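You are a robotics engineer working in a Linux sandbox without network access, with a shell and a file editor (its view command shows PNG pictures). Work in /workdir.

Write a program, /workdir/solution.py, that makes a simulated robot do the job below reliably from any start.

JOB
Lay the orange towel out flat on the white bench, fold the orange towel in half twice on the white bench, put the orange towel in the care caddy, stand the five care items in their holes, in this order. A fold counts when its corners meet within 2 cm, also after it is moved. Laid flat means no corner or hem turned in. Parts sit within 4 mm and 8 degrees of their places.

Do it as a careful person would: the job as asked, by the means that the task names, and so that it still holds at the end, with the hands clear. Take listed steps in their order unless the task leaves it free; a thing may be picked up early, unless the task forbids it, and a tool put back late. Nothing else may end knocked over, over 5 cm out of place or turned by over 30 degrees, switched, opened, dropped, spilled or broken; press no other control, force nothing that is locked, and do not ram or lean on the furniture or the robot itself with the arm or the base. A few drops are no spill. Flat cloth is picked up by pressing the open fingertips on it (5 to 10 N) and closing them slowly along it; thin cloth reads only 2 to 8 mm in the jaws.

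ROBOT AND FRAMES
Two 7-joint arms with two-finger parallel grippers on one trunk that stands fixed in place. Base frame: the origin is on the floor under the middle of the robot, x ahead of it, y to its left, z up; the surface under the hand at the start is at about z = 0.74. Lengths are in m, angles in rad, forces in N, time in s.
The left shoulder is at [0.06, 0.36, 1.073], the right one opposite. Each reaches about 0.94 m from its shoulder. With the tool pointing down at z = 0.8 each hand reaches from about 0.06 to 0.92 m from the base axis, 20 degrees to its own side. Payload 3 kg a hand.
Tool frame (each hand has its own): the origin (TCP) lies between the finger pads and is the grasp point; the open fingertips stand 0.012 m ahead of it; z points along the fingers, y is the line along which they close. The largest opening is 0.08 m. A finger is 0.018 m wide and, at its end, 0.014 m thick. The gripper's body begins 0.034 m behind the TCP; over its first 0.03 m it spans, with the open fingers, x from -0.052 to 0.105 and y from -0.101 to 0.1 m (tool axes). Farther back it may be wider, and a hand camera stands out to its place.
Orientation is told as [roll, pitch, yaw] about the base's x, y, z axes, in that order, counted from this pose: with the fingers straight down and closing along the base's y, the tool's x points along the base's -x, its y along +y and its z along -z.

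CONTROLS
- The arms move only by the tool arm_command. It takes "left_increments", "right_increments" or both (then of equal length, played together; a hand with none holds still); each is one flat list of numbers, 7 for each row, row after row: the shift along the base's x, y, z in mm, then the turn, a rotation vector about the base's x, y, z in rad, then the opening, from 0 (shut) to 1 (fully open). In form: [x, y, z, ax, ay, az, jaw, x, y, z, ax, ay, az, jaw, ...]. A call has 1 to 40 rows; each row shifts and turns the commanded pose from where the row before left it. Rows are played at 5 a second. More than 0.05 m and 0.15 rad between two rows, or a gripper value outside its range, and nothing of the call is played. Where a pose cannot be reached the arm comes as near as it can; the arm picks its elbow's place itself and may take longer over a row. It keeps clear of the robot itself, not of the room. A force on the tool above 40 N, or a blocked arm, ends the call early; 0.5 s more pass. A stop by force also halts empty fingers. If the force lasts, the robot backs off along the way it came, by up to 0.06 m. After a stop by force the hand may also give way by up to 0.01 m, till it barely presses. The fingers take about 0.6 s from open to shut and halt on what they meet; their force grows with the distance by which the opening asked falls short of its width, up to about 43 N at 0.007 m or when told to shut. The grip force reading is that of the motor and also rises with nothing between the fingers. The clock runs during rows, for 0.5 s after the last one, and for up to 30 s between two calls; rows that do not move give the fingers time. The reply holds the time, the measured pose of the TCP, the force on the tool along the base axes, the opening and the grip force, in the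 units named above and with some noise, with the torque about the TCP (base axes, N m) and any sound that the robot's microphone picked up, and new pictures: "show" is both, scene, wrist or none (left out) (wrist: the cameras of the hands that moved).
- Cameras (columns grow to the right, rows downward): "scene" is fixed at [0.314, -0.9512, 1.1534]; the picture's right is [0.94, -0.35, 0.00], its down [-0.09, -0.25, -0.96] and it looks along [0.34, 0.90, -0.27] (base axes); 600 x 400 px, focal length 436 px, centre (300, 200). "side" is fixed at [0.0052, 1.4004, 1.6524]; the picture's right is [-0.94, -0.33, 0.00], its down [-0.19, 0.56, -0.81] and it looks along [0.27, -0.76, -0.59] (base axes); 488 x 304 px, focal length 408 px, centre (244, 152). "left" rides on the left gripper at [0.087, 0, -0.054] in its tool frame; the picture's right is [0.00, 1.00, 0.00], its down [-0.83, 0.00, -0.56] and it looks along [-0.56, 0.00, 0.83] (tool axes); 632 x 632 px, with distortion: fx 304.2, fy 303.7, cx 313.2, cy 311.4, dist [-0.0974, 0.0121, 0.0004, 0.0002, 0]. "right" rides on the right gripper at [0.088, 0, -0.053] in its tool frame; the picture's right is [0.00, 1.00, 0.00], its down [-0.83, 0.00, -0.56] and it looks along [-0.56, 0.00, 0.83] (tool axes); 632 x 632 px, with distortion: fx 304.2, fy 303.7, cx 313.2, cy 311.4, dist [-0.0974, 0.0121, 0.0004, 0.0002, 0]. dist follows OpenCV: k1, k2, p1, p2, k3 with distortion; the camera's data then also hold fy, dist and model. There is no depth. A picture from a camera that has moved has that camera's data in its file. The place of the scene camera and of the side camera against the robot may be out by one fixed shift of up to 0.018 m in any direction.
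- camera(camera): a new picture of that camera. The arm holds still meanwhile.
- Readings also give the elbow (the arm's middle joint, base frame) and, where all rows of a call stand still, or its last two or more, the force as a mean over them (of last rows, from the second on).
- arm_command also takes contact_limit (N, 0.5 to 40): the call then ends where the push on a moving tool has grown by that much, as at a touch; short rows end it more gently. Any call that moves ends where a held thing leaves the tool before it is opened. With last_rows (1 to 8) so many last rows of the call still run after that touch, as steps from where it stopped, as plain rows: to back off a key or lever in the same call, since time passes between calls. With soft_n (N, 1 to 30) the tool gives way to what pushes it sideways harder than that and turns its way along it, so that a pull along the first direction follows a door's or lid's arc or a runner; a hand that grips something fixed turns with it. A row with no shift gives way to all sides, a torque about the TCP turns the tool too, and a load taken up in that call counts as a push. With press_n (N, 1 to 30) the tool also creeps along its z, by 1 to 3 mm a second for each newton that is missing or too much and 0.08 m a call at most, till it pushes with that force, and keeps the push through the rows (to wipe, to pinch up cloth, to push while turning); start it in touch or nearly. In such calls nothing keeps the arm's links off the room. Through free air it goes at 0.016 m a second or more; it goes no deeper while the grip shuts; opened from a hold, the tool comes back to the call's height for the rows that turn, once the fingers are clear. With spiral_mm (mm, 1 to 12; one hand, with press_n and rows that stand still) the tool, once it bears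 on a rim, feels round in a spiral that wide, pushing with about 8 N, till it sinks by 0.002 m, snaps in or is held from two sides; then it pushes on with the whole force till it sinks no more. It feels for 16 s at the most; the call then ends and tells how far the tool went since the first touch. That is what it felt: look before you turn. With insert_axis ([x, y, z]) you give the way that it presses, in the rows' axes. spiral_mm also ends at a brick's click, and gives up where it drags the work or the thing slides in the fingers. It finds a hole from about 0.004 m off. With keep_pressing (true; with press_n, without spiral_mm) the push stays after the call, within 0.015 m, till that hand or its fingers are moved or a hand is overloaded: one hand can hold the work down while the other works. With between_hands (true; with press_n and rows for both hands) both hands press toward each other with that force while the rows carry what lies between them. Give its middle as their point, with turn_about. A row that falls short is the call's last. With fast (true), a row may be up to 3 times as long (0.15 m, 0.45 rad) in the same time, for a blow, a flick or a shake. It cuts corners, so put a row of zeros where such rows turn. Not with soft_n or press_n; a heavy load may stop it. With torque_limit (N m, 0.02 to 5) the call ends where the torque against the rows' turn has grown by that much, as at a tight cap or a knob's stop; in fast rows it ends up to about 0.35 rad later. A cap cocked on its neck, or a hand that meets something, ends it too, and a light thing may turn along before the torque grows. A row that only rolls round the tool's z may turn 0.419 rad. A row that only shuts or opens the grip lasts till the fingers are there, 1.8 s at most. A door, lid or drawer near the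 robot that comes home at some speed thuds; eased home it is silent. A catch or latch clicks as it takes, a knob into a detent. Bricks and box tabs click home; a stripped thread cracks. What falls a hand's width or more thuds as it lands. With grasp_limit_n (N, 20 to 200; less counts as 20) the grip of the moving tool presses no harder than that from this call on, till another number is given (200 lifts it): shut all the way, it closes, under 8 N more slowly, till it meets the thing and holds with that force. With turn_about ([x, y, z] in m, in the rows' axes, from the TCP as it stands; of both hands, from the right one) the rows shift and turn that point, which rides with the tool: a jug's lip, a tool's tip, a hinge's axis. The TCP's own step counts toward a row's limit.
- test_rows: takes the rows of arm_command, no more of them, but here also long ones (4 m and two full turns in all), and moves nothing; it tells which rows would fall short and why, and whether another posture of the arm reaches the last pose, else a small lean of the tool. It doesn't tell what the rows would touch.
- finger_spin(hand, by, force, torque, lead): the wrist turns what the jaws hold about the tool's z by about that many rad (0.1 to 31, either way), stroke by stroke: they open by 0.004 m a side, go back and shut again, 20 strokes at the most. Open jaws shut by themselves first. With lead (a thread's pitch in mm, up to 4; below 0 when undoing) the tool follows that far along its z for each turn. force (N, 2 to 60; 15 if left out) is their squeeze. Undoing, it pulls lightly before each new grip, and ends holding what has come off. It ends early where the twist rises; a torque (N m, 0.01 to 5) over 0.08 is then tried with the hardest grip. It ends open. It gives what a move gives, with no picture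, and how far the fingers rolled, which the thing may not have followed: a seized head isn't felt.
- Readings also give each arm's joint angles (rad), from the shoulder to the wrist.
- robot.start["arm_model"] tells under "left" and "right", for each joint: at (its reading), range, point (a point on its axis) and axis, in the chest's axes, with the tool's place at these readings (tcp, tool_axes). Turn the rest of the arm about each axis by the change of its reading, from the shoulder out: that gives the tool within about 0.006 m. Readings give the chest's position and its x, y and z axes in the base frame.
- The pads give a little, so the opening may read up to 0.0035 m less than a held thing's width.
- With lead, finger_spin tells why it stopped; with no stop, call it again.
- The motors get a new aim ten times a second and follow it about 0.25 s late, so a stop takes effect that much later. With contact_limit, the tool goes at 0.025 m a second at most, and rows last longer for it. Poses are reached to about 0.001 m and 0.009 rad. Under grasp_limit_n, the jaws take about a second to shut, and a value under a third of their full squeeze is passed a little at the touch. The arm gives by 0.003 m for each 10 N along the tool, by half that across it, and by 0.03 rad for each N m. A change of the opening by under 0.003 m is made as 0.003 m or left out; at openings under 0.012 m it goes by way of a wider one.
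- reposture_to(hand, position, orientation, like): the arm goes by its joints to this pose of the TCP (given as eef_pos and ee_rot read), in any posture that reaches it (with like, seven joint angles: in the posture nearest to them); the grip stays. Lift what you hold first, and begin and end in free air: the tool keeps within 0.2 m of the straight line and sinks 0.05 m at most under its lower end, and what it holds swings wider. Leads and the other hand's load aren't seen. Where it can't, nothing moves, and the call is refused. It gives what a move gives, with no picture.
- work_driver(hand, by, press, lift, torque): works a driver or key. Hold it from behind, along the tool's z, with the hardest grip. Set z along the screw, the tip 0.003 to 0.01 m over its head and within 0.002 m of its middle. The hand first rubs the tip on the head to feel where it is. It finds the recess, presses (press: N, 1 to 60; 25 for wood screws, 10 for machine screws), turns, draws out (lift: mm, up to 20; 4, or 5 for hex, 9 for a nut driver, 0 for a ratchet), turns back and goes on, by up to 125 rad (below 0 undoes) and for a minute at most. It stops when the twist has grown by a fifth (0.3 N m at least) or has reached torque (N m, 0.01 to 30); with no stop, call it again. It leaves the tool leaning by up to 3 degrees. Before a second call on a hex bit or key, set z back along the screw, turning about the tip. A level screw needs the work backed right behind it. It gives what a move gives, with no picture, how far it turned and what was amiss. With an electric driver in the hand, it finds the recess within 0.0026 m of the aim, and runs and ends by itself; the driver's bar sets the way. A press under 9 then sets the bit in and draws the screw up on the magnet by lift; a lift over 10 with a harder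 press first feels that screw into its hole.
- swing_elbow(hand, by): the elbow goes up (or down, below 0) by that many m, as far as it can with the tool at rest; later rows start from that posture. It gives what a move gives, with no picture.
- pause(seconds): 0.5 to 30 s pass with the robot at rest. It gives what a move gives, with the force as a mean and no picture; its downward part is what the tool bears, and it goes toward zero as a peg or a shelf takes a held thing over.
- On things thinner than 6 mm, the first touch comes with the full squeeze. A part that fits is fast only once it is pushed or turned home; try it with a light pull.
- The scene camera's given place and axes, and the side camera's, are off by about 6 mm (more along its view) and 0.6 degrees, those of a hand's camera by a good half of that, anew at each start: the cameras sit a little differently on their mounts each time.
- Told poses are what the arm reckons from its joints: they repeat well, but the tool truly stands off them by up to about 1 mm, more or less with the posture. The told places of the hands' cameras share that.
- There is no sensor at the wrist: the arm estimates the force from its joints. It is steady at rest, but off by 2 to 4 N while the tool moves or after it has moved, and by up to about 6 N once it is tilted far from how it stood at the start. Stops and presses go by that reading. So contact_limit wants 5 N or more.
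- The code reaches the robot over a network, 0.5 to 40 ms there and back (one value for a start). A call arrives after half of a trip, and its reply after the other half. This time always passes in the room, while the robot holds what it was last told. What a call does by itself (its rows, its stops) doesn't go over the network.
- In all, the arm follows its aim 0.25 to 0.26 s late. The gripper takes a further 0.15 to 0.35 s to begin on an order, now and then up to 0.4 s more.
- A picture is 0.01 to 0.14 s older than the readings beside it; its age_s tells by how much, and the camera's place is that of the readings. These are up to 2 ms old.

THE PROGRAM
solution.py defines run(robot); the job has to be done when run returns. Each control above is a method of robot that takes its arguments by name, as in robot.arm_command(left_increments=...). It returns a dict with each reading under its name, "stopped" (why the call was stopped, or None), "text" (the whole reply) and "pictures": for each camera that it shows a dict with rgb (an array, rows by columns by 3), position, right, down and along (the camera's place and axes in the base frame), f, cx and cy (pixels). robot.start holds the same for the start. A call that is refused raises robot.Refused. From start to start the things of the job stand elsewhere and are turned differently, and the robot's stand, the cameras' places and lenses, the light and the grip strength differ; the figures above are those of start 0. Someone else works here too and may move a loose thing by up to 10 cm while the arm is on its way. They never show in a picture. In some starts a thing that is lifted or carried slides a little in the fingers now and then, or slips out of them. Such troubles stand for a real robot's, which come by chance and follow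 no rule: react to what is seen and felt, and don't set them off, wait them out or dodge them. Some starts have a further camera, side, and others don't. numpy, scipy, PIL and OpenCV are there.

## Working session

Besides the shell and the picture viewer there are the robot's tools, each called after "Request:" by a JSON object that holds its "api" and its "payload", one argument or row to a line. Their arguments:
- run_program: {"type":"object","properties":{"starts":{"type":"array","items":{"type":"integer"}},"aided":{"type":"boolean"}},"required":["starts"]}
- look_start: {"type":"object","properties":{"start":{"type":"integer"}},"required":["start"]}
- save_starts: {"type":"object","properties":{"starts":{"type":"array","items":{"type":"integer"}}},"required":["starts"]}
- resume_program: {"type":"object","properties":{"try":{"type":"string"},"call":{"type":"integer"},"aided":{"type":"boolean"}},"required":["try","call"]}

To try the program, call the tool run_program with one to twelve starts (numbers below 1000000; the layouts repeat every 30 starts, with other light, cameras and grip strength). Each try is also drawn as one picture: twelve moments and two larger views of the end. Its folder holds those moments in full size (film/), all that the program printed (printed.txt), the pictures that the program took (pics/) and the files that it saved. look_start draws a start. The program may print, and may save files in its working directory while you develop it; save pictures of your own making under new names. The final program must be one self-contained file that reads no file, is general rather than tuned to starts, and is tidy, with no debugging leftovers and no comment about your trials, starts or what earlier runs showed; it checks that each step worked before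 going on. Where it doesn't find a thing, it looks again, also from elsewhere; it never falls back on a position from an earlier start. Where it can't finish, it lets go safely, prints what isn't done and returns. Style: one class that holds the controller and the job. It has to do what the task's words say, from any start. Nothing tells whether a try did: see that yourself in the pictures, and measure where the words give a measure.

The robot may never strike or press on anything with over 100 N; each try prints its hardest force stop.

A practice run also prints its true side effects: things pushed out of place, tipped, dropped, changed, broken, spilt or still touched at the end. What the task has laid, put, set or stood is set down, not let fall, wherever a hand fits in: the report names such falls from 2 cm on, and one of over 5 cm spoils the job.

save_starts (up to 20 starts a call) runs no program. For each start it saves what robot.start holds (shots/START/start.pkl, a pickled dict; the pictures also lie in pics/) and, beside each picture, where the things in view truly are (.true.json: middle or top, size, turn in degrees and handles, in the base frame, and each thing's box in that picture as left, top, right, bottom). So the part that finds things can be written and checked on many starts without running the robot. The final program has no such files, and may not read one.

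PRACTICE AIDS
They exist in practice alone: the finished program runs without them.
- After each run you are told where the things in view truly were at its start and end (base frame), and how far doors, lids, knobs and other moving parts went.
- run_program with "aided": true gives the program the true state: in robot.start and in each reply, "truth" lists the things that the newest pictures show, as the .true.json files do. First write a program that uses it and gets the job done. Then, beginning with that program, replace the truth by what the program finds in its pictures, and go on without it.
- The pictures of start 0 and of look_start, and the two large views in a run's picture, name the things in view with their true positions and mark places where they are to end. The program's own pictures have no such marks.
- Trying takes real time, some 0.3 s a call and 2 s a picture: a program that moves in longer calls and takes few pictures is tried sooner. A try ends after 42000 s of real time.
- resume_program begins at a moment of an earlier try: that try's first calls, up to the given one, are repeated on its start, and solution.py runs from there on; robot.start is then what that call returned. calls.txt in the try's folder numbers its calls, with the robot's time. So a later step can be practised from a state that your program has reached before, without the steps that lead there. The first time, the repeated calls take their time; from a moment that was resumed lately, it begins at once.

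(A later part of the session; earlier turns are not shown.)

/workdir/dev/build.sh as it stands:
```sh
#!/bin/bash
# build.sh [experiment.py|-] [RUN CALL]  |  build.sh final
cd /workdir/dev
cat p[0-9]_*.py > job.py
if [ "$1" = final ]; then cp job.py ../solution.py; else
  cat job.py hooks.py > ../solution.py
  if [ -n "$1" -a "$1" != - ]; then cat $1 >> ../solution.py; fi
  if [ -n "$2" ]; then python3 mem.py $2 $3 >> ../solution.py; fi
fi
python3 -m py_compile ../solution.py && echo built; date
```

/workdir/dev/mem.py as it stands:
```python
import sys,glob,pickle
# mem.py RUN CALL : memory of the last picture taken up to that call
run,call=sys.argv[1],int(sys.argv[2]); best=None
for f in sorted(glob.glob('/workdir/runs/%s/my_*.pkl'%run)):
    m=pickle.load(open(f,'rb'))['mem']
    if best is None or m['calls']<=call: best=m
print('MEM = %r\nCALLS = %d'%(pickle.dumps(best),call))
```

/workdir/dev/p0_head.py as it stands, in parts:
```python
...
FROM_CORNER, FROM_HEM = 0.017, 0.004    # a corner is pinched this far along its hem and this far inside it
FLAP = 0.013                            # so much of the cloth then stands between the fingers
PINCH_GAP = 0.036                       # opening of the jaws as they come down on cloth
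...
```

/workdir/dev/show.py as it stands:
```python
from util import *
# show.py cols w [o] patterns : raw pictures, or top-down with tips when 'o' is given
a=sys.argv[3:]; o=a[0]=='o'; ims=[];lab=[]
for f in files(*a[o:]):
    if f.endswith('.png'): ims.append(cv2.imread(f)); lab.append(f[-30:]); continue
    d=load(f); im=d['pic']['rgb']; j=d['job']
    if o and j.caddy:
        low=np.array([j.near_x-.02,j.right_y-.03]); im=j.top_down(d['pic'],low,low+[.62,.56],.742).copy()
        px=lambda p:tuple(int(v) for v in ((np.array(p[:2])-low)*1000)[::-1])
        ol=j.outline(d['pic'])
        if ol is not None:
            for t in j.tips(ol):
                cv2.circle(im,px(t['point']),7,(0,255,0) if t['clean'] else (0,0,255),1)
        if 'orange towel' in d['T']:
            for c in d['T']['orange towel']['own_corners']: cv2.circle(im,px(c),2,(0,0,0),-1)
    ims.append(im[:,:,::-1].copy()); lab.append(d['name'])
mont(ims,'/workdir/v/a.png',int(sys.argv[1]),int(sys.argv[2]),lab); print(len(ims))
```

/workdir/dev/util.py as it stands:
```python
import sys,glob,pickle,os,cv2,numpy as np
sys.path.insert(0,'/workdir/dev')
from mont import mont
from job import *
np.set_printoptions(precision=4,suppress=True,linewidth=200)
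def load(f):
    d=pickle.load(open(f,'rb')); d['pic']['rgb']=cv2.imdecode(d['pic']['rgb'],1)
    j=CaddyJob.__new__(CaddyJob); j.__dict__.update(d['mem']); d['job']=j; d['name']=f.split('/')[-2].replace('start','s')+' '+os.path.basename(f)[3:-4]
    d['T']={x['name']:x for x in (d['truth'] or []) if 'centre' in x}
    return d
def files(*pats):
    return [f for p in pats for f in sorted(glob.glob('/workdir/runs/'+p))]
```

```bash
cd /workdir/dev; grep -E "STATE|PINCH|ENDS|TCP|TEXT|^< (take_end|fold|stow)" /workdir/runs/044_start25/log.txt | cut -c1-200; cd /workdir/runs/044_start25; ls my_* | tr '\n' ' '; cd /workdir/dev; python3 show.py 6 310 '044*/my_*cycles.pkl' '044*/my_*corner_now.pkl' '044*/my_*take_end.pkl' '044*/my_*experiment.pkl'
```

```text
STATE flat L [-284   -6   17]=285 R [-291   -5  -12]=291 in [ -13 -388  -17]=389 out [  -6 -389   12]=389 z [17  0 12  0] w 45.2 80.0 | [ 0.458  0.019  0.445 -0.369  0.736 -0.364  0.742  0.025]
PINCH l 24 22 z0 17 side 284 hem 388 held 1 w 2.3 g 20 off 0 -1 11 pic 5
PINCH r 24 26 z0 0 side 291 hem 388 held 1 w 2.1 g 3 off -8 16 -14 pic 6
STATE flat L [-293  -14   14]=294 R [-286   -4  -12]=286 in [   4 -382  -14]=382 out [  -3 -392   12]=392 z [14  0 12  0] w 45.2 80.0 | [ 0.434  0.014  0.438 -0.368  0.724 -0.364  0.727  0.028]
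STATE carried L [-30 -17  65]=74 R [-33 -11  49]=60 in [   2 -387   -4]=387 out [   5 -393   12]=393 z [65 61 12  0] w 1.9 1.9 | [ 0.676  0.016  0.678 -0.371  0.711 -0.36   0.706  0.033]
   TCP [0.676 0.007 0.802] [ 0.677 -0.35   0.802]
STATE carried L [-10 -12  27]=31 R [-11  -8  12]=18 in [   9 -390   -5]=390 out [  10 -394   10]=394 z [27 22 10  0] w 1.9 1.9 | [ 0.692  0.023  0.701 -0.367  0.712 -0.359  0.702  0.035]
   TCP [0.692 0.013 0.764] [ 0.7   -0.346  0.763]
< fold_lengthwise True t=406 #193 real=185
STATE fold1 L [ 9 -2  0]=9 R [3 4 2]=5 in [   1 -384    9]=384 out [   7 -390    7]=390 z [0 9 7 0] w 21.9 21.9 | [ 0.717  0.031  0.718 -0.353  0.715 -0.357  0.708  0.033]
ENDS (array([ 0.649, -0.359]), array([0.647, 0.032]), [np.float64(0.14299527167083825), np.float64(0.14291826203177083)])
< take_end ([ 0.646 -0.433], [ 0.645 -0.042]) t=439 #211 real=229
STATE carried L [ 9 -1  0]=9 R [20 44 17]=51 in [  6 -13  34]=37 out [ -5 -58  17]=61 z [ 0 34 17  0] w 21.9 3.0 | [ 0.714 -0.04   0.72  -0.053  0.7   -0.097  0.705 -0.039]
   TCP [ 0.646 -0.062  0.768]
< fold_across True t=450 #217 real=270
STATE fold2 L [ 9 -2  0]=9 R [ 9 -4 -3]=10 in [6 6 0]=8 out [6 8 3]=10 z [0 0 3 0] w 21.9 79.4 | [ 0.721 -0.032  0.727 -0.026  0.718 -0.022  0.712 -0.03 ]
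ENDS (array([ 0.64, -0.21]), array([ 0.655, -0.013]), [np.float64(0.14777234922296623), np.float64(0.14708409553657997)])
< take_end ([ 0.62  -0.435], [ 0.637 -0.238]) t=492 #239 real=360
< stow True t=513 #244 real=442
STATE stowed L [-4  7  0]=8 R [5 0 2]=5 in [-2 -9 -3]=10 out [-11  -2  -5]=12 z [10  7  5 10] w 80.0 80.0 | [0.504 0.227 0.502 0.218 0.497 0.218 0.508 0.22 ]
my_001_r_lay_flat.pkl my_002_r_lay_flat.pkl my_003_l_cycles.pkl my_004_r_cycles.pkl my_005_l_cycles.pkl my_006_r_cycles.pkl my_007_r_lay_flat.pkl my_008_r_lay_flat.pkl my_009_l_take.pkl my_010_r_take.pkl my_011_l_corner_now.pkl my_012_r_corner_now.pkl my_013_l_experiment.pkl my_014_r_experiment.pkl my_015_r_experiment.pkl my_016_r_take_end.pkl my_017_r_experiment.pkl my_018_r_experiment.pkl my_019_l_look_for_caddy.pkl my_020_r_take_end.pkl my_021_r_experiment.pkl 14
```

View /workdir/v/a.png

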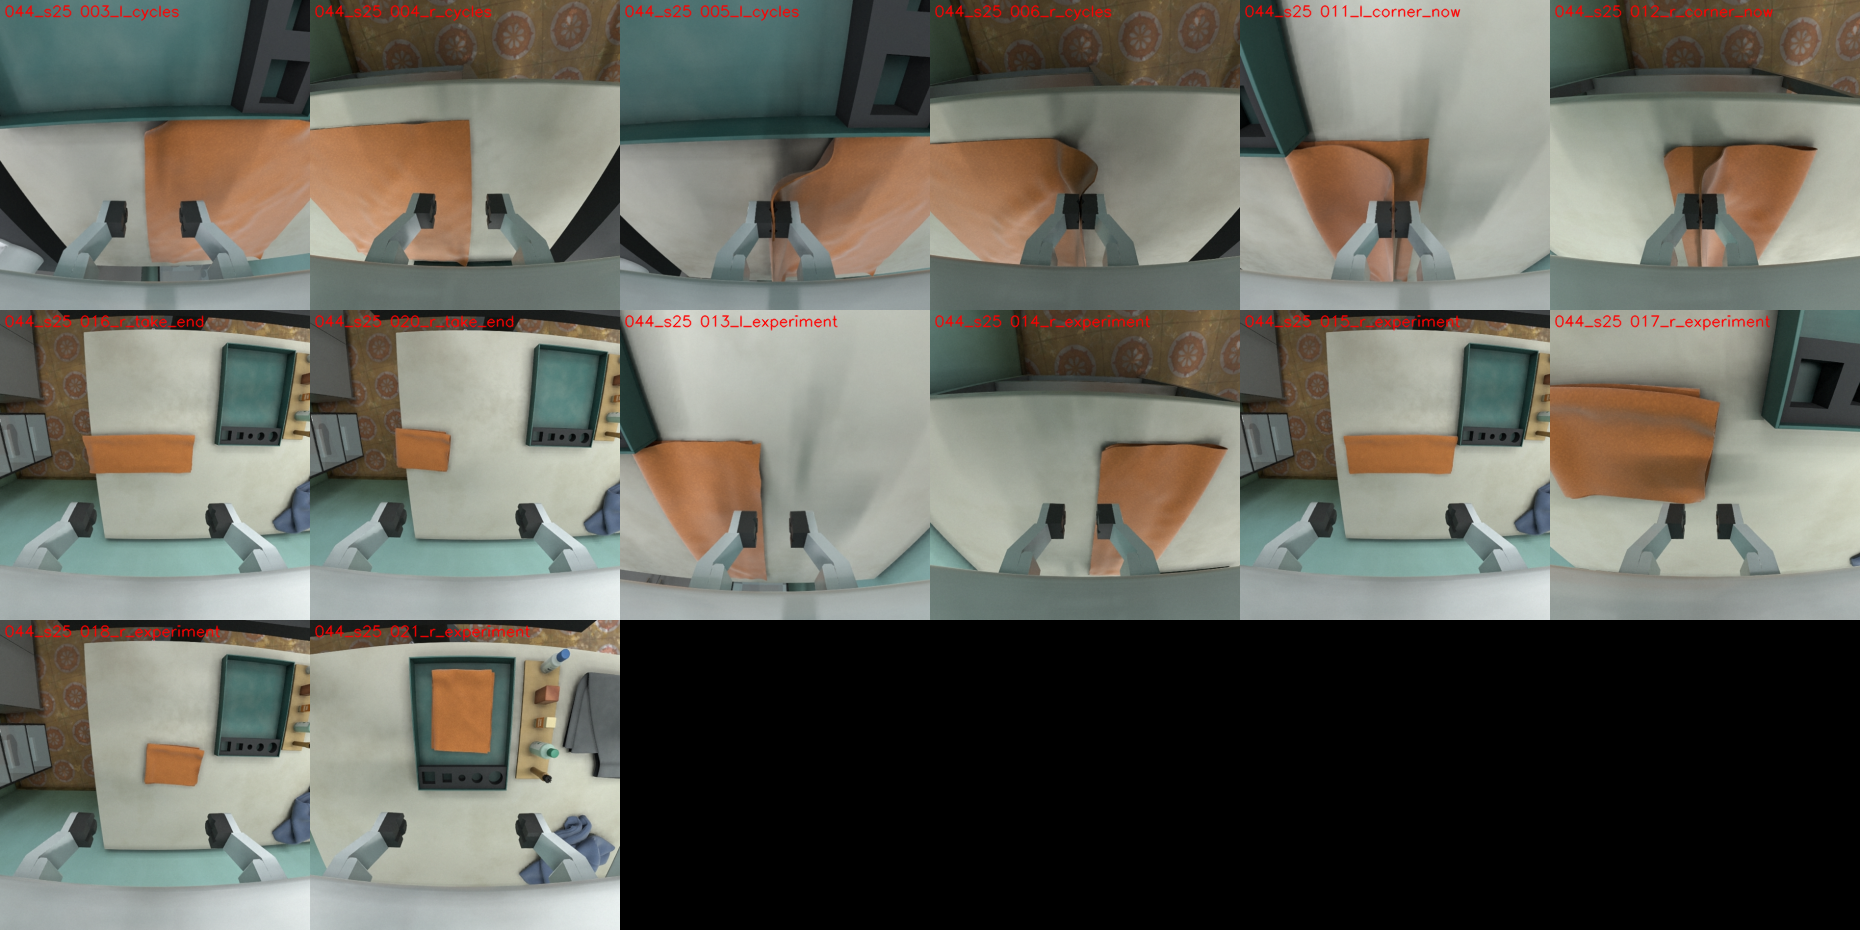

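```bash
cd /workdir/dev; sed -i 's/^FLAP = 0.013 /FLAP = 0.018 /' p0_head.py; ./build.sh e21.py
```

```text
built
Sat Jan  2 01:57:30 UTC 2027
```

Request:
{"api": "run_program", "payload": {
  "starts": [0,1,2,3,4,10,12,13,14,19,20,22],
  "aided": true
}}

```text
start 0: the program ran to its end; ended at 439 s after 233 calls; force stops 4, the hardest at 68 N; side effects: none; picture: runs/045_start0/film.png
truly, at the start (base frame, m): orange towel middle [0.44, -0.198, 0.761], its own corners [[0.451, -0.31, 0.747], [0.416, -0.243, 0.741], [0.533, -0.151, 0.754], [0.415, -0.204, 0.741]], 19% lying open; white bench top [0.64, 0.179, 0.74], turned 90.0 degrees; care caddy top [0.415, 0.154, 0.744], turned 90.0 degrees; green solution bottle middle [0.492, 0.349, 0.794], turned -90.0 degrees; mini whitener bottle middle [0.306, 0.349, 0.788], turned -90.0 degrees; round dauber brush middle [0.552, 0.349, 0.79], turned -90.0 degrees; suede eraser middle [0.428, 0.349, 0.779], turned -90.0 degrees; cedar block middle [0.366, 0.349, 0.775], turned -90.0 degrees; stock board middle [0.43, 0.349, 0.744], turned -90.0 degrees; care caddy middle [0.445, 0.154, 0.758], turned -90.0 degrees; folded grey shorts middle [0.436, 0.579, 0.764], turned -89.0 degrees; folded black shorts middle [0.428, 0.576, 0.748], turned -91.0 degrees
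truly, at the end (base frame, m): orange towel middle [0.401, 0.156, 0.751], its own corners [[0.512, 0.155, 0.751], [0.475, 0.238, 0.746], [0.502, 0.213, 0.755], [0.47, 0.228, 0.747]], 25% lying open; white bench top [0.64, 0.179, 0.74], turned 90.0 degrees; care caddy top [0.415, 0.154, 0.744], turned 90.0 degrees; green solution bottle middle [0.492, 0.349, 0.794], turned -90.0 degrees; mini whitener bottle middle [0.306, 0.349, 0.788], turned -90.0 degrees; round dauber brush middle [0.552, 0.349, 0.79], turned -90.0 degrees; suede eraser middle [0.428, 0.349, 0.779], turned -90.0 degrees; cedar block middle [0.366, 0.349, 0.775], turned -90.0 degrees; care caddy middle [0.445, 0.154, 0.758], turned -90.0 degrees; folded grey shorts middle [0.436, 0.579, 0.764], turned -89.0 degrees; folded black shorts middle [0.428, 0.576, 0.748], turned -91.0 degrees; stock board middle [0.43, 0.349, 0.744], turned -90.0 degrees
FLAT at 172.8

start 1: the program ran to its end; ended at 574 s after 308 calls; force stops 1, the hardest at 58 N; side effects: none; picture: runs/045_start1/film.png
truly, at the start (base frame, m): orange towel middle [0.44, -0.277, 0.762], its own corners [[0.516, -0.359, 0.751], [0.44, -0.328, 0.741], [0.47, -0.169, 0.741], [0.424, -0.34, 0.745]], 16% lying open; white bench top [0.64, 0.079, 0.74], turned 90.0 degrees; care caddy top [0.415, 0.054, 0.744], turned 90.0 degrees; green solution bottle middle [0.492, 0.249, 0.794], turned -90.0 degrees; mini whitener bottle middle [0.306, 0.249, 0.788], turned -90.0 degrees; round dauber brush middle [0.552, 0.249, 0.79], turned -90.0 degrees; suede eraser middle [0.428, 0.249, 0.779], turned -90.0 degrees; cedar block middle [0.366, 0.249, 0.775], turned -90.0 degrees; stock board middle [0.43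, 0.249, 0.744], turned -90.0 degrees; care caddy middle [0.445, 0.054, 0.758], turned -90.0 degrees; folded grey shorts middle [0.436, 0.479, 0.764], turned -89.0 degrees; folded black shorts middle [0.428, 0.476, 0.748], turned -91.0 degrees
truly, at the end (base frame, m): orange towel middle [0.524, -0.346, 0.741], its own corners [[0.617, -0.524, 0.725], [0.621, -0.524, 0.736], [0.556, -0.146, 0.754], [0.559, -0.144, 0.751]], 48% lying open; white bench top [0.64, 0.079, 0.74], turned 90.0 degrees; care caddy top [0.415, 0.054, 0.744], turned 90.0 degrees; green solution bottle middle [0.492, 0.249, 0.794], turned -90.0 degrees; mini whitener bottle middle [0.306, 0.249, 0.788], turned -90.0 degrees; round dauber brush middle [0.552, 0.249, 0.79], turned -90.0 degrees; suede eraser middle [0.428, 0.249, 0.779], turned -90.0 degrees; cedar block middle [0.366, 0.249, 0.775], turned -90.0 degrees; stock board middle [0.43, 0.249, 0.744], turned -90.0 degrees; folded grey shorts middle [0.436, 0.479, 0.764], turned -89.0 degrees; folded black shorts middle [0.428, 0.476, 0.748], turned -91.0 degrees; care caddy middle [0.445, 0.054, 0.758], turned -90.0 degrees
FLAT at 298.4

start 2: the program ran to its end; ended at 688 s after 326 calls; force stops 5, the hardest at 61 N; side effects: none; picture: runs/045_start2/film.png
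truly, at the start (base frame, m): orange towel middle [0.547, -0.396, 0.761], its own corners [[0.556, -0.505, 0.747], [0.524, -0.436, 0.741], [0.602, -0.331, 0.771], [0.499, -0.419, 0.741]], 24% lying open; white bench top [0.69, -0.021, 0.74], turned 90.0 degrees; care caddy top [0.465, -0.046, 0.744], turned 90.0 degrees; green solution bottle middle [0.542, 0.149, 0.794], turned -90.0 degrees; mini whitener bottle middle [0.356, 0.149, 0.788], turned -90.0 degrees; round dauber brush middle [0.602, 0.149, 0.79], turned -90.0 degrees; suede eraser middle [0.491, 0.152, 0.779], turned -153.0 degrees; cedar block middle [0.416, 0.149, 0.775], turned -90.0 degrees; stock board middle [0.48, 0.149, 0.744], turned -90.0 degrees; care caddy middle [0.495, -0.046, 0.758], turned -90.0 degrees; folded grey shorts middle [0.486, 0.379, 0.764], turned -89.0 degrees; folded black shorts middle [0.478, 0.376, 0.748], turned -91.0 degrees; blue work shorts middle [0.912, 0.333, 0.768], its own corners (two of the hem, then the upper outer ends) [[0.957, 0.286, 0.741], [0.944, 0.395, 0.741], [0.962, 0.384, 0.764], [1.0, 0.332, 0.743]], the middle of its top edge [0.919, 0.423, 0.776], 24% lying open
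truly, at the end (base frame, m): orange towel middle [0.525, -0.44, 0.742], its own corners [[0.579, -0.626, 0.713], [0.585, -0.627, 0.721], [0.572, -0.266, 0.76], [0.594, -0.25, 0.751]], 49% lying open; white bench top [0.69, -0.021, 0.74], turned 90.0 degrees; care caddy top [0.465, -0.046, 0.744], turned 90.0 degrees; green solution bottle middle [0.542, 0.149, 0.794], turned -90.0 degrees; mini whitener bottle middle [0.356, 0.149, 0.788], turned -90.0 degrees; round dauber brush middle [0.602, 0.149, 0.79], turned -90.0 degrees; suede eraser middle [0.491, 0.152, 0.779], turned -153.0 degrees; cedar block middle [0.416, 0.149, 0.775], turned -90.0 degrees; folded grey shorts middle [0.486, 0.379, 0.764], turned -89.0 degrees; folded black shorts middle [0.478, 0.376, 0.748], turned -91.0 degrees; stock board middle [0.48, 0.149, 0.744], turned -90.0 degrees
FLAT at 253.2

start 3: the program ran to its end; ended at 84 s after 47 calls; force stops 0; side effects: orange towel on the floor; picture: runs/045_start3/film.png
truly, at the start (base frame, m): orange towel middle [0.416, -0.301, 0.764], its own corners [[0.49, -0.395, 0.753], [0.424, -0.368, 0.742], [0.441, -0.169, 0.741], [0.397, -0.345, 0.741]], 18% lying open; white bench top [0.64, 0.029, 0.74], turned 90.0 degrees; care caddy top [0.415, 0.004, 0.744], turned 90.0 degrees; green solution bottle middle [0.492, 0.199, 0.794], turned -90.0 degrees; mini whitener bottle middle [0.306, 0.199, 0.788], turned -90.0 degrees; round dauber brush middle [0.552, 0.199, 0.79], turned -90.0 degrees; suede eraser middle [0.441, 0.197, 0.779], turned 171.0 degrees; cedar block middle [0.366, 0.199, 0.775], turned -90.0 degrees; stock board middle [0.43, 0.199, 0.744], turned -90.0 degrees; care caddy middle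 [0.445, 0.004, 0.758], turned -90.0 degrees; folded grey shorts middle [0.436, 0.429, 0.764], turned -89.0 degrees
truly, at the end (base frame, m): orange towel middle [0.156, -0.213, 0.031], its own corners [[0.178, -0.32, 0.037], [0.295, -0.258, 0.004], [0.213, -0.168, 0.073], [0.153, -0.194, 0.004]], 35% lying open; white bench top [0.64, 0.029, 0.74], turned 90.0 degrees; care caddy top [0.415, 0.004, 0.744], turned 90.0 degrees; green solution bottle middle [0.492, 0.199, 0.794], turned -90.0 degrees; mini whitener bottle middle [0.306, 0.199, 0.788], turned -90.0 degrees; round dauber brush middle [0.552, 0.199, 0.79], turned -90.0 degrees; suede eraser middle [0.441, 0.197, 0.779], turned 171.0 degrees; cedar block middle [0.366, 0.199, 0.775], turned -90.0 degrees; folded grey shorts middle [0.436, 0.429, 0.764], turned -89.0 degrees; stock board middle [0.43, 0.199, 0.744], turned -90.0 degrees; folded black shorts middle [0.428, 0.426, 0.748], turned -91.0 degrees
<run_path>.Unfinished: the towel was not found

start 4: the program ran to its end; ended at 577 s after 262 calls; force stops 2, the hardest at 66 N; side effects: orange towel is still touched; picture: runs/045_start4/film.png
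truly, at the start (base frame, m): orange towel middle [0.442, -0.175, 0.763], its own corners [[0.517, -0.247, 0.748], [0.443, -0.202, 0.741], [0.473, -0.061, 0.757], [0.424, -0.243, 0.744]], 17% lying open; white bench top [0.64, 0.179, 0.74], turned 90.0 degrees; care caddy top [0.415, 0.154, 0.744], turned 90.0 degrees; green solution bottle middle [0.492, 0.349, 0.794], turned -90.0 degrees; mini whitener bottle middle [0.283, 0.355, 0.788], turned 175.0 degrees; round dauber brush middle [0.552, 0.349, 0.79], turned -90.0 degrees; suede eraser middle [0.428, 0.349, 0.779], turned -90.0 degrees; cedar block middle [0.366, 0.349, 0.775], turned -90.0 degrees; stock board middle [0.43, 0.349, 0.744], turned -90.0 degrees; care caddy middle [0.445, 0.154, 0.758], turned -90.0 degrees; folded grey shorts middle [0.436, 0.579, 0.764], turned -89.0 degrees; folded black shorts middle [0.428, 0.576, 0.748], turned -91.0 degrees
truly, at the end (base frame, m): orange towel middle [0.398, -0.203, 0.749], its own corners [[0.573, -0.272, 0.751], [0.336, -0.438, 0.739], [0.509, -0.143, 0.741], [0.374, 0.012, 0.778]], 57% lying open; white bench top [0.64, 0.179, 0.74], turned 90.0 degrees; care caddy top [0.415, 0.154, 0.744], turned 90.0 degrees; green solution bottle middle [0.492, 0.349, 0.794], turned -90.0 degrees; mini whitener bottle middle [0.283, 0.355, 0.788], turned 175.0 degrees; round dauber brush middle [0.552, 0.349, 0.79], turned -90.0 degrees; suede eraser middle [0.428, 0.349, 0.779], turned -90.0 degrees; cedar block middle [0.366, 0.349, 0.775], turned -90.0 degrees; care caddy middle [0.445, 0.154, 0.758], turned -90.0 degrees; stock board middle [0.43, 0.349, 0.744], turned -90.0 degrees
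<run_path>.Unfinished: time

start 10: the program ran to its end; ended at 702 s after 328 calls; force stops 0; side effects: none; picture: runs/045_start10/film.png
truly, at the start (base frame, m): orange towel middle [0.576, -0.363, 0.762], its own corners [[0.627, -0.463, 0.745], [0.567, -0.425, 0.741], [0.592, -0.228, 0.755], [0.555, -0.412, 0.761]], 23% lying open; white bench top [0.69, -0.021, 0.74], turned 90.0 degrees; care caddy top [0.465, -0.046, 0.744], turned 90.0 degrees; green solution bottle middle [0.542, 0.149, 0.794], turned -90.0 degrees; mini whitener bottle middle [0.335, 0.105, 0.788], turned 180.0 degrees; round dauber brush middle [0.602, 0.149, 0.79], turned -90.0 degrees; suede eraser middle [0.478, 0.149, 0.779], turned -90.0 degrees; cedar block middle [0.416, 0.149, 0.775], turned -90.0 degrees; stock board middle [0.48, 0.149, 0.744], turned -90.0 degrees; folded grey shorts middle [0.486, 0.379, 0.764], turned -89.0 degrees; care caddy middle [0.495, -0.046, 0.758], turned -90.0 degrees; folded black shorts middle [0.478, 0.376, 0.748], turned -91.0 degrees
truly, at the end (base frame, m): orange towel middle [0.452, -0.043, 0.75], its own corners [[0.559, 0.009, 0.745], [0.552, -0.003, 0.758], [0.495, 0.068, 0.745], [0.517, -0.054, 0.747]], 29% lying open; white bench top [0.69, -0.021, 0.74], turned 90.0 degrees; care caddy top [0.465, -0.046, 0.744], turned 90.0 degrees; green solution bottle middle [0.542, 0.149, 0.794], turned -90.0 degrees; mini whitener bottle middle [0.335, 0.105, 0.788], turned 180.0 degrees; round dauber brush middle [0.602, 0.149, 0.79], turned -90.0 degrees; suede eraser middle [0.478, 0.149, 0.779], turned -90.0 degrees; cedar block middle [0.416, 0.149, 0.775], turned -90.0 degrees; care caddy middle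 [0.495, -0.046, 0.758], turned -90.0 degrees; stock board middle [0.48, 0.149, 0.744], turned -90.0 degrees; folded grey shorts middle [0.486, 0.379, 0.764], turned -89.0 degrees; folded black shorts middle [0.478, 0.376, 0.748], turned -91.0 degrees
FLAT at 545.5

start 12: the program ran to its end; ended at 599 s after 299 calls; force stops 0; side effects: none; picture: runs/045_start12/film.png
truly, at the start (base frame, m): orange towel middle [0.528, -0.317, 0.761], its own corners [[0.596, -0.402, 0.75], [0.532, -0.385, 0.741], [0.583, -0.241, 0.741], [0.498, -0.347, 0.741]], 18% lying open; white bench top [0.64, 0.029, 0.74], turned 90.0 degrees; care caddy top [0.415, 0.004, 0.744], turned 90.0 degrees; green solution bottle middle [0.492, 0.199, 0.794], turned -90.0 degrees; mini whitener bottle middle [0.306, 0.199, 0.788], turned -90.0 degrees; round dauber brush middle [0.552, 0.199, 0.79], turned -90.0 degrees; suede eraser middle [0.413, 0.202, 0.779], turned -177.0 degrees; cedar block middle [0.366, 0.199, 0.775], turned -90.0 degrees; care caddy middle [0.445, 0.004, 0.758], turned -90.0 degrees; stock board middle [0.43, 0.199, 0.744], turned -90.0 degrees; blue work shorts middle [0.863, 0.383, 0.768], its own corners (two of the hem, then the upper outer ends) [[0.907, 0.336, 0.741], [0.894, 0.444, 0.741], [0.912, 0.434, 0.764], [0.95, 0.381, 0.743]], the middle of its top edge [0.869, 0.473, 0.776], 24% lying open
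truly, at the end (base frame, m): orange towel middle [0.394, 0.0, 0.752], its own corners [[0.503, -0.004, 0.764], [0.462, 0.072, 0.745], [0.507, 0.043, 0.76], [0.466, 0.014, 0.753]], 22% lying open; white bench top [0.64, 0.029, 0.74], turned 90.0 degrees; care caddy top [0.415, 0.004, 0.744], turned 90.0 degrees; green solution bottle middle [0.492, 0.199, 0.794], turned -90.0 degrees; mini whitener bottle middle [0.306, 0.199, 0.788], turned -90.0 degrees; round dauber brush middle [0.552, 0.199, 0.79], turned -90.0 degrees; suede eraser middle [0.413, 0.202, 0.779], turned -177.0 degrees; cedar block middle [0.366, 0.199, 0.775], turned -90.0 degrees; care caddy middle [0.445, 0.004, 0.758], turned -90.0 degrees; stock board middle [0.43, 0.199, 0.744], turned -90.0 degrees; folded grey shorts middle [0.436, 0.429, 0.764], turned -89.0 degrees; folded black shorts middle [0.428, 0.426, 0.748], turned -91.0 degrees
FLAT at 306.0

start 13: the program ran to its end; ended at 732 s after 328 calls; force stops 1, the hardest at 50 N; side effects: none; picture: runs/045_start13/film.png
truly, at the start (base frame, m): orange towel middle [0.525, -0.383, 0.76], its own corners [[0.595, -0.49, 0.743], [0.531, -0.451, 0.741], [0.456, -0.201, 0.741], [0.512, -0.395, 0.741]], 28% lying open; white bench top [0.64, -0.021, 0.74], turned 90.0 degrees; care caddy top [0.415, -0.046, 0.744], turned 90.0 degrees; green solution bottle middle [0.492, 0.149, 0.794], turned -90.0 degrees; mini whitener bottle middle [0.285, 0.151, 0.788], turned 26.0 degrees; round dauber brush middle [0.552, 0.149, 0.79], turned -90.0 degrees; suede eraser middle [0.428, 0.149, 0.779], turned -90.0 degrees; cedar block middle [0.366, 0.149, 0.775], turned -90.0 degrees; stock board middle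 [0.43, 0.149, 0.744], turned -90.0 degrees; care caddy middle [0.445, -0.046, 0.758], turned -90.0 degrees; folded grey shorts middle [0.436, 0.379, 0.764], turned -89.0 degrees; blue work shorts middle [0.862, 0.333, 0.768], its own corners (two of the hem, then the upper outer ends) [[0.907, 0.286, 0.741], [0.894, 0.394, 0.741], [0.912, 0.384, 0.764], [0.95, 0.332, 0.743]], the middle of its top edge [0.869, 0.423, 0.776], 24% lying open; folded black shorts middle [0.428, 0.376, 0.748], turned -91.0 degrees
truly, at the end (base frame, m): orange towel middle [0.406, -0.039, 0.752], its own corners [[0.496, -0.01, 0.766], [0.481, 0.019, 0.749], [0.525, 0.017, 0.767], [0.486, 0.03, 0.753]], 24% lying open; white bench top [0.64, -0.021, 0.74], turned 90.0 degrees; care caddy top [0.415, -0.046, 0.744], turned 90.0 degrees; green solution bottle middle [0.492, 0.149, 0.794], turned -90.0 degrees; mini whitener bottle middle [0.285, 0.151, 0.788], turned 26.0 degrees; round dauber brush middle [0.552, 0.149, 0.79], turned -90.0 degrees; suede eraser middle [0.428, 0.149, 0.779], turned -90.0 degrees; cedar block middle [0.366, 0.149, 0.775], turned -90.0 degrees; care caddy middle [0.445, -0.046, 0.758], turned -90.0 degrees; stock board middle [0.43, 0.149, 0.744], turned -90.0 degrees; folded grey shorts middle [0.436, 0.379, 0.764], turned -89.0 degrees; folded black shorts middle [0.428, 0.376, 0.748], turned -91.0 degrees
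FLAT at 452.5

start 14: the program ran to its end; ended at 499 s after 263 calls; force stops 3, the hardest at 62 N; side effects: orange towel is still touched; picture: runs/045_start14/film.png
truly, at the start (base frame, m): orange towel middle [0.579, -0.236, 0.764], its own corners [[0.638, -0.328, 0.756], [0.583, -0.293, 0.741], [0.638, -0.18, 0.741], [0.552, -0.272, 0.768]], 17% lying open; white bench top [0.69, 0.129, 0.74], turned 90.0 degrees; care caddy top [0.465, 0.104, 0.744], turned 90.0 degrees; green solution bottle middle [0.542, 0.299, 0.794], turned -90.0 degrees; mini whitener bottle middle [0.356, 0.299, 0.788], turned -90.0 degrees; round dauber brush middle [0.602, 0.299, 0.79], turned -90.0 degrees; suede eraser middle [0.432, 0.308, 0.779], turned -179.0 degrees; cedar block middle [0.332, 0.256, 0.775], turned -2.0 degrees; stock board middle [0.48, 0.299, 0.744], turned -90.0 degrees; care caddy middle [0.495, 0.104, 0.758], turned -90.0 degrees; folded grey shorts middle [0.486, 0.529, 0.764], turned -89.0 degrees; folded black shorts middle [0.478, 0.526, 0.748], turned -91.0 degrees
truly, at the end (base frame, m): orange towel middle [0.531, -0.225, 0.744], its own corners [[0.587, -0.401, 0.756], [0.609, -0.41, 0.754], [0.587, -0.024, 0.742], [0.564, -0.041, 0.765]], 47% lying open; white bench top [0.69, 0.129, 0.74], turned 90.0 degrees; care caddy top [0.465, 0.104, 0.744], turned 90.0 degrees; green solution bottle middle [0.542, 0.299, 0.794], turned -90.0 degrees; mini whitener bottle middle [0.356, 0.299, 0.788], turned -90.0 degrees; round dauber brush middle [0.602, 0.299, 0.79], turned -90.0 degrees; suede eraser middle [0.432, 0.308, 0.779], turned -179.0 degrees; cedar block middle [0.332, 0.256, 0.775], turned -2.0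 degrees; care caddy middle [0.495, 0.104, 0.758], turned -90.0 degrees; stock board middle [0.48, 0.299, 0.744], turned -90.0 degrees
FLAT at 296.1

start 19: the program ran to its end; ended at 469 s after 245 calls; force stops 1, the hardest at 55 N; side effects: none; picture: runs/045_start19/film.png
truly, at the start (base frame, m): orange towel middle [0.521, -0.162, 0.762], its own corners [[0.539, -0.276, 0.741], [0.483, -0.215, 0.741], [0.596, -0.107, 0.764], [0.45, -0.154, 0.741]], 22% lying open; white bench top [0.69, 0.179, 0.74], turned 90.0 degrees; care caddy top [0.465, 0.154, 0.744], turned 90.0 degrees; green solution bottle middle [0.542, 0.349, 0.794], turned -90.0 degrees; mini whitener bottle middle [0.356, 0.349, 0.788], turned -90.0 degrees; round dauber brush middle [0.602, 0.349, 0.79], turned -90.0 degrees; suede eraser middle [0.478, 0.349, 0.779], turned -90.0 degrees; cedar block middle [0.416, 0.349, 0.775], turned -90.0 degrees; stock board middle [0.48, 0.349, 0.744], turned -90.0 degrees; folded grey shorts middle [0.486, 0.579, 0.764], turned -89.0 degrees; care caddy middle [0.495, 0.154, 0.758], turned -90.0 degrees; folded black shorts middle [0.478, 0.576, 0.748], turned -91.0 degrees
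truly, at the end (base frame, m): orange towel middle [0.554, -0.243, 0.742], its own corners [[0.627, -0.417, 0.711], [0.614, -0.423, 0.717], [0.606, -0.041, 0.741], [0.64, -0.074, 0.742]], 51% lying open; white bench top [0.69, 0.179, 0.74], turned 90.0 degrees; care caddy top [0.465, 0.154, 0.744], turned 90.0 degrees; green solution bottle middle [0.542, 0.349, 0.794], turned -90.0 degrees; mini whitener bottle middle [0.356, 0.349, 0.788], turned -90.0 degrees; round dauber brush middle [0.602, 0.349, 0.79], turned -90.0 degrees; suede eraser middle [0.478, 0.349, 0.779], turned -90.0 degrees; cedar block middle [0.416, 0.349, 0.775], turned -90.0 degrees; stock board middle [0.48, 0.349, 0.744], turned -90.0 degrees; care caddy middle [0.495, 0.154, 0.758], turned -90.0 degrees; folded grey shorts middle [0.486, 0.579, 0.764], turned -89.0 degrees
FLAT at 190.3

start 20: the program ran to its end; ended at 429 s after 212 calls; force stops 1, the hardest at 70 N; side effects: orange towel is still touched; picture: runs/045_start20/film.png
truly, at the start (base frame, m): orange towel middle [0.641, -0.362, 0.764], its own corners [[0.681, -0.466, 0.746], [0.619, -0.394, 0.741], [0.705, -0.286, 0.763], [0.61, -0.406, 0.741]], 19% lying open; white bench top [0.74, 0.029, 0.74], turned 90.0 degrees; care caddy top [0.515, 0.004, 0.744], turned 90.0 degrees; green solution bottle middle [0.592, 0.199, 0.794], turned -90.0 degrees; mini whitener bottle middle [0.406, 0.199, 0.788], turned -90.0 degrees; round dauber brush middle [0.652, 0.199, 0.79], turned -90.0 degrees; suede eraser middle [0.528, 0.199, 0.779], turned -90.0 degrees; cedar block middle [0.466, 0.199, 0.775], turned -90.0 degrees; stock board middle [0.53, 0.199, 0.744], turned -90.0 degrees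; care caddy middle [0.545, 0.004, 0.758], turned -90.0 degrees; folded grey shorts middle [0.536, 0.429, 0.764], turned -89.0 degrees; folded black shorts middle [0.528, 0.426, 0.748], turned -91.0 degrees
truly, at the end (base frame, m): orange towel middle [0.573, -0.325, 0.745], its own corners [[0.589, -0.513, 0.745], [0.651, -0.518, 0.743], [0.621, -0.126, 0.746], [0.581, -0.141, 0.781]], 45% lying open; white bench top [0.74, 0.029, 0.74], turned 90.0 degrees; care caddy top [0.515, 0.004, 0.744], turned 90.0 degrees; green solution bottle middle [0.592, 0.199, 0.794], turned -90.0 degrees; mini whitener bottle middle [0.406, 0.199, 0.788], turned -90.0 degrees; round dauber brush middle [0.652, 0.199, 0.79], turned -90.0 degrees; suede eraser middle [0.528, 0.199, 0.779], turned -90.0 degrees; cedar block middle [0.466, 0.199, 0.775], turned -90.0 degrees; care caddy middle [0.545, 0.004, 0.758], turned -90.0 degrees; stock board middle [0.53, 0.199, 0.744], turned -90.0 degrees
FLAT at 290.5

start 22: the program ran to its end; ended at 514 s after 266 calls; force stops 1, the hardest at 48 N; side effects: none; picture: runs/045_start22/film.png
truly, at the start (base frame, m): orange towel middle [0.566, -0.249, 0.761], its own corners [[0.637, -0.334, 0.748], [0.563, -0.308, 0.741], [0.583, -0.108, 0.741], [0.554, -0.282, 0.741]], 19% lying open; white bench top [0.69, 0.129, 0.74], turned 90.0 degrees; care caddy top [0.465, 0.104, 0.744], turned 90.0 degrees; green solution bottle middle [0.542, 0.299, 0.794], turned -90.0 degrees; mini whitener bottle middle [0.356, 0.299, 0.788], turned -90.0 degrees; round dauber brush middle [0.602, 0.299, 0.79], turned -90.0 degrees; suede eraser middle [0.478, 0.299, 0.779], turned -90.0 degrees; cedar block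 middle [0.416, 0.299, 0.775], turned -90.0 degrees; stock board middle [0.48, 0.299, 0.744], turned -90.0 degrees; care caddy middle [0.495, 0.104, 0.758], turned -90.0 degrees; folded grey shorts middle [0.486, 0.529, 0.764], turned -89.0 degrees; folded black shorts middle [0.478, 0.526, 0.748], turned -91.0 degrees
truly, at the end (base frame, m): orange towel middle [0.448, 0.098, 0.749], its own corners [[0.565, 0.162, 0.745], [0.56, 0.144, 0.745], [0.505, 0.185, 0.753], [0.5, 0.196, 0.745]], 30% lying open; white bench top [0.69, 0.129, 0.74], turned 90.0 degrees; care caddy top [0.465, 0.104, 0.744], turned 90.0 degrees; green solution bottle middle [0.542, 0.299, 0.794], turned -90.0 degrees; mini whitener bottle middle [0.356, 0.299, 0.788], turned -90.0 degrees; round dauber brush middle [0.602, 0.299, 0.79], turned -90.0 degrees; suede eraser middle [0.478, 0.299, 0.779], turned -90.0 degrees; cedar block middle [0.416, 0.299, 0.775], turned -90.0 degrees; care caddy middle [0.495, 0.104, 0.758], turned -90.0 degrees; folded grey shorts middle [0.486, 0.529, 0.764], turned -89.0 degrees; folded black shorts middle [0.478, 0.526, 0.748], turned -91.0 degrees; stock board middle [0.48, 0.299, 0.744], turned -90.0 degrees
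FLAT at 198.5
```

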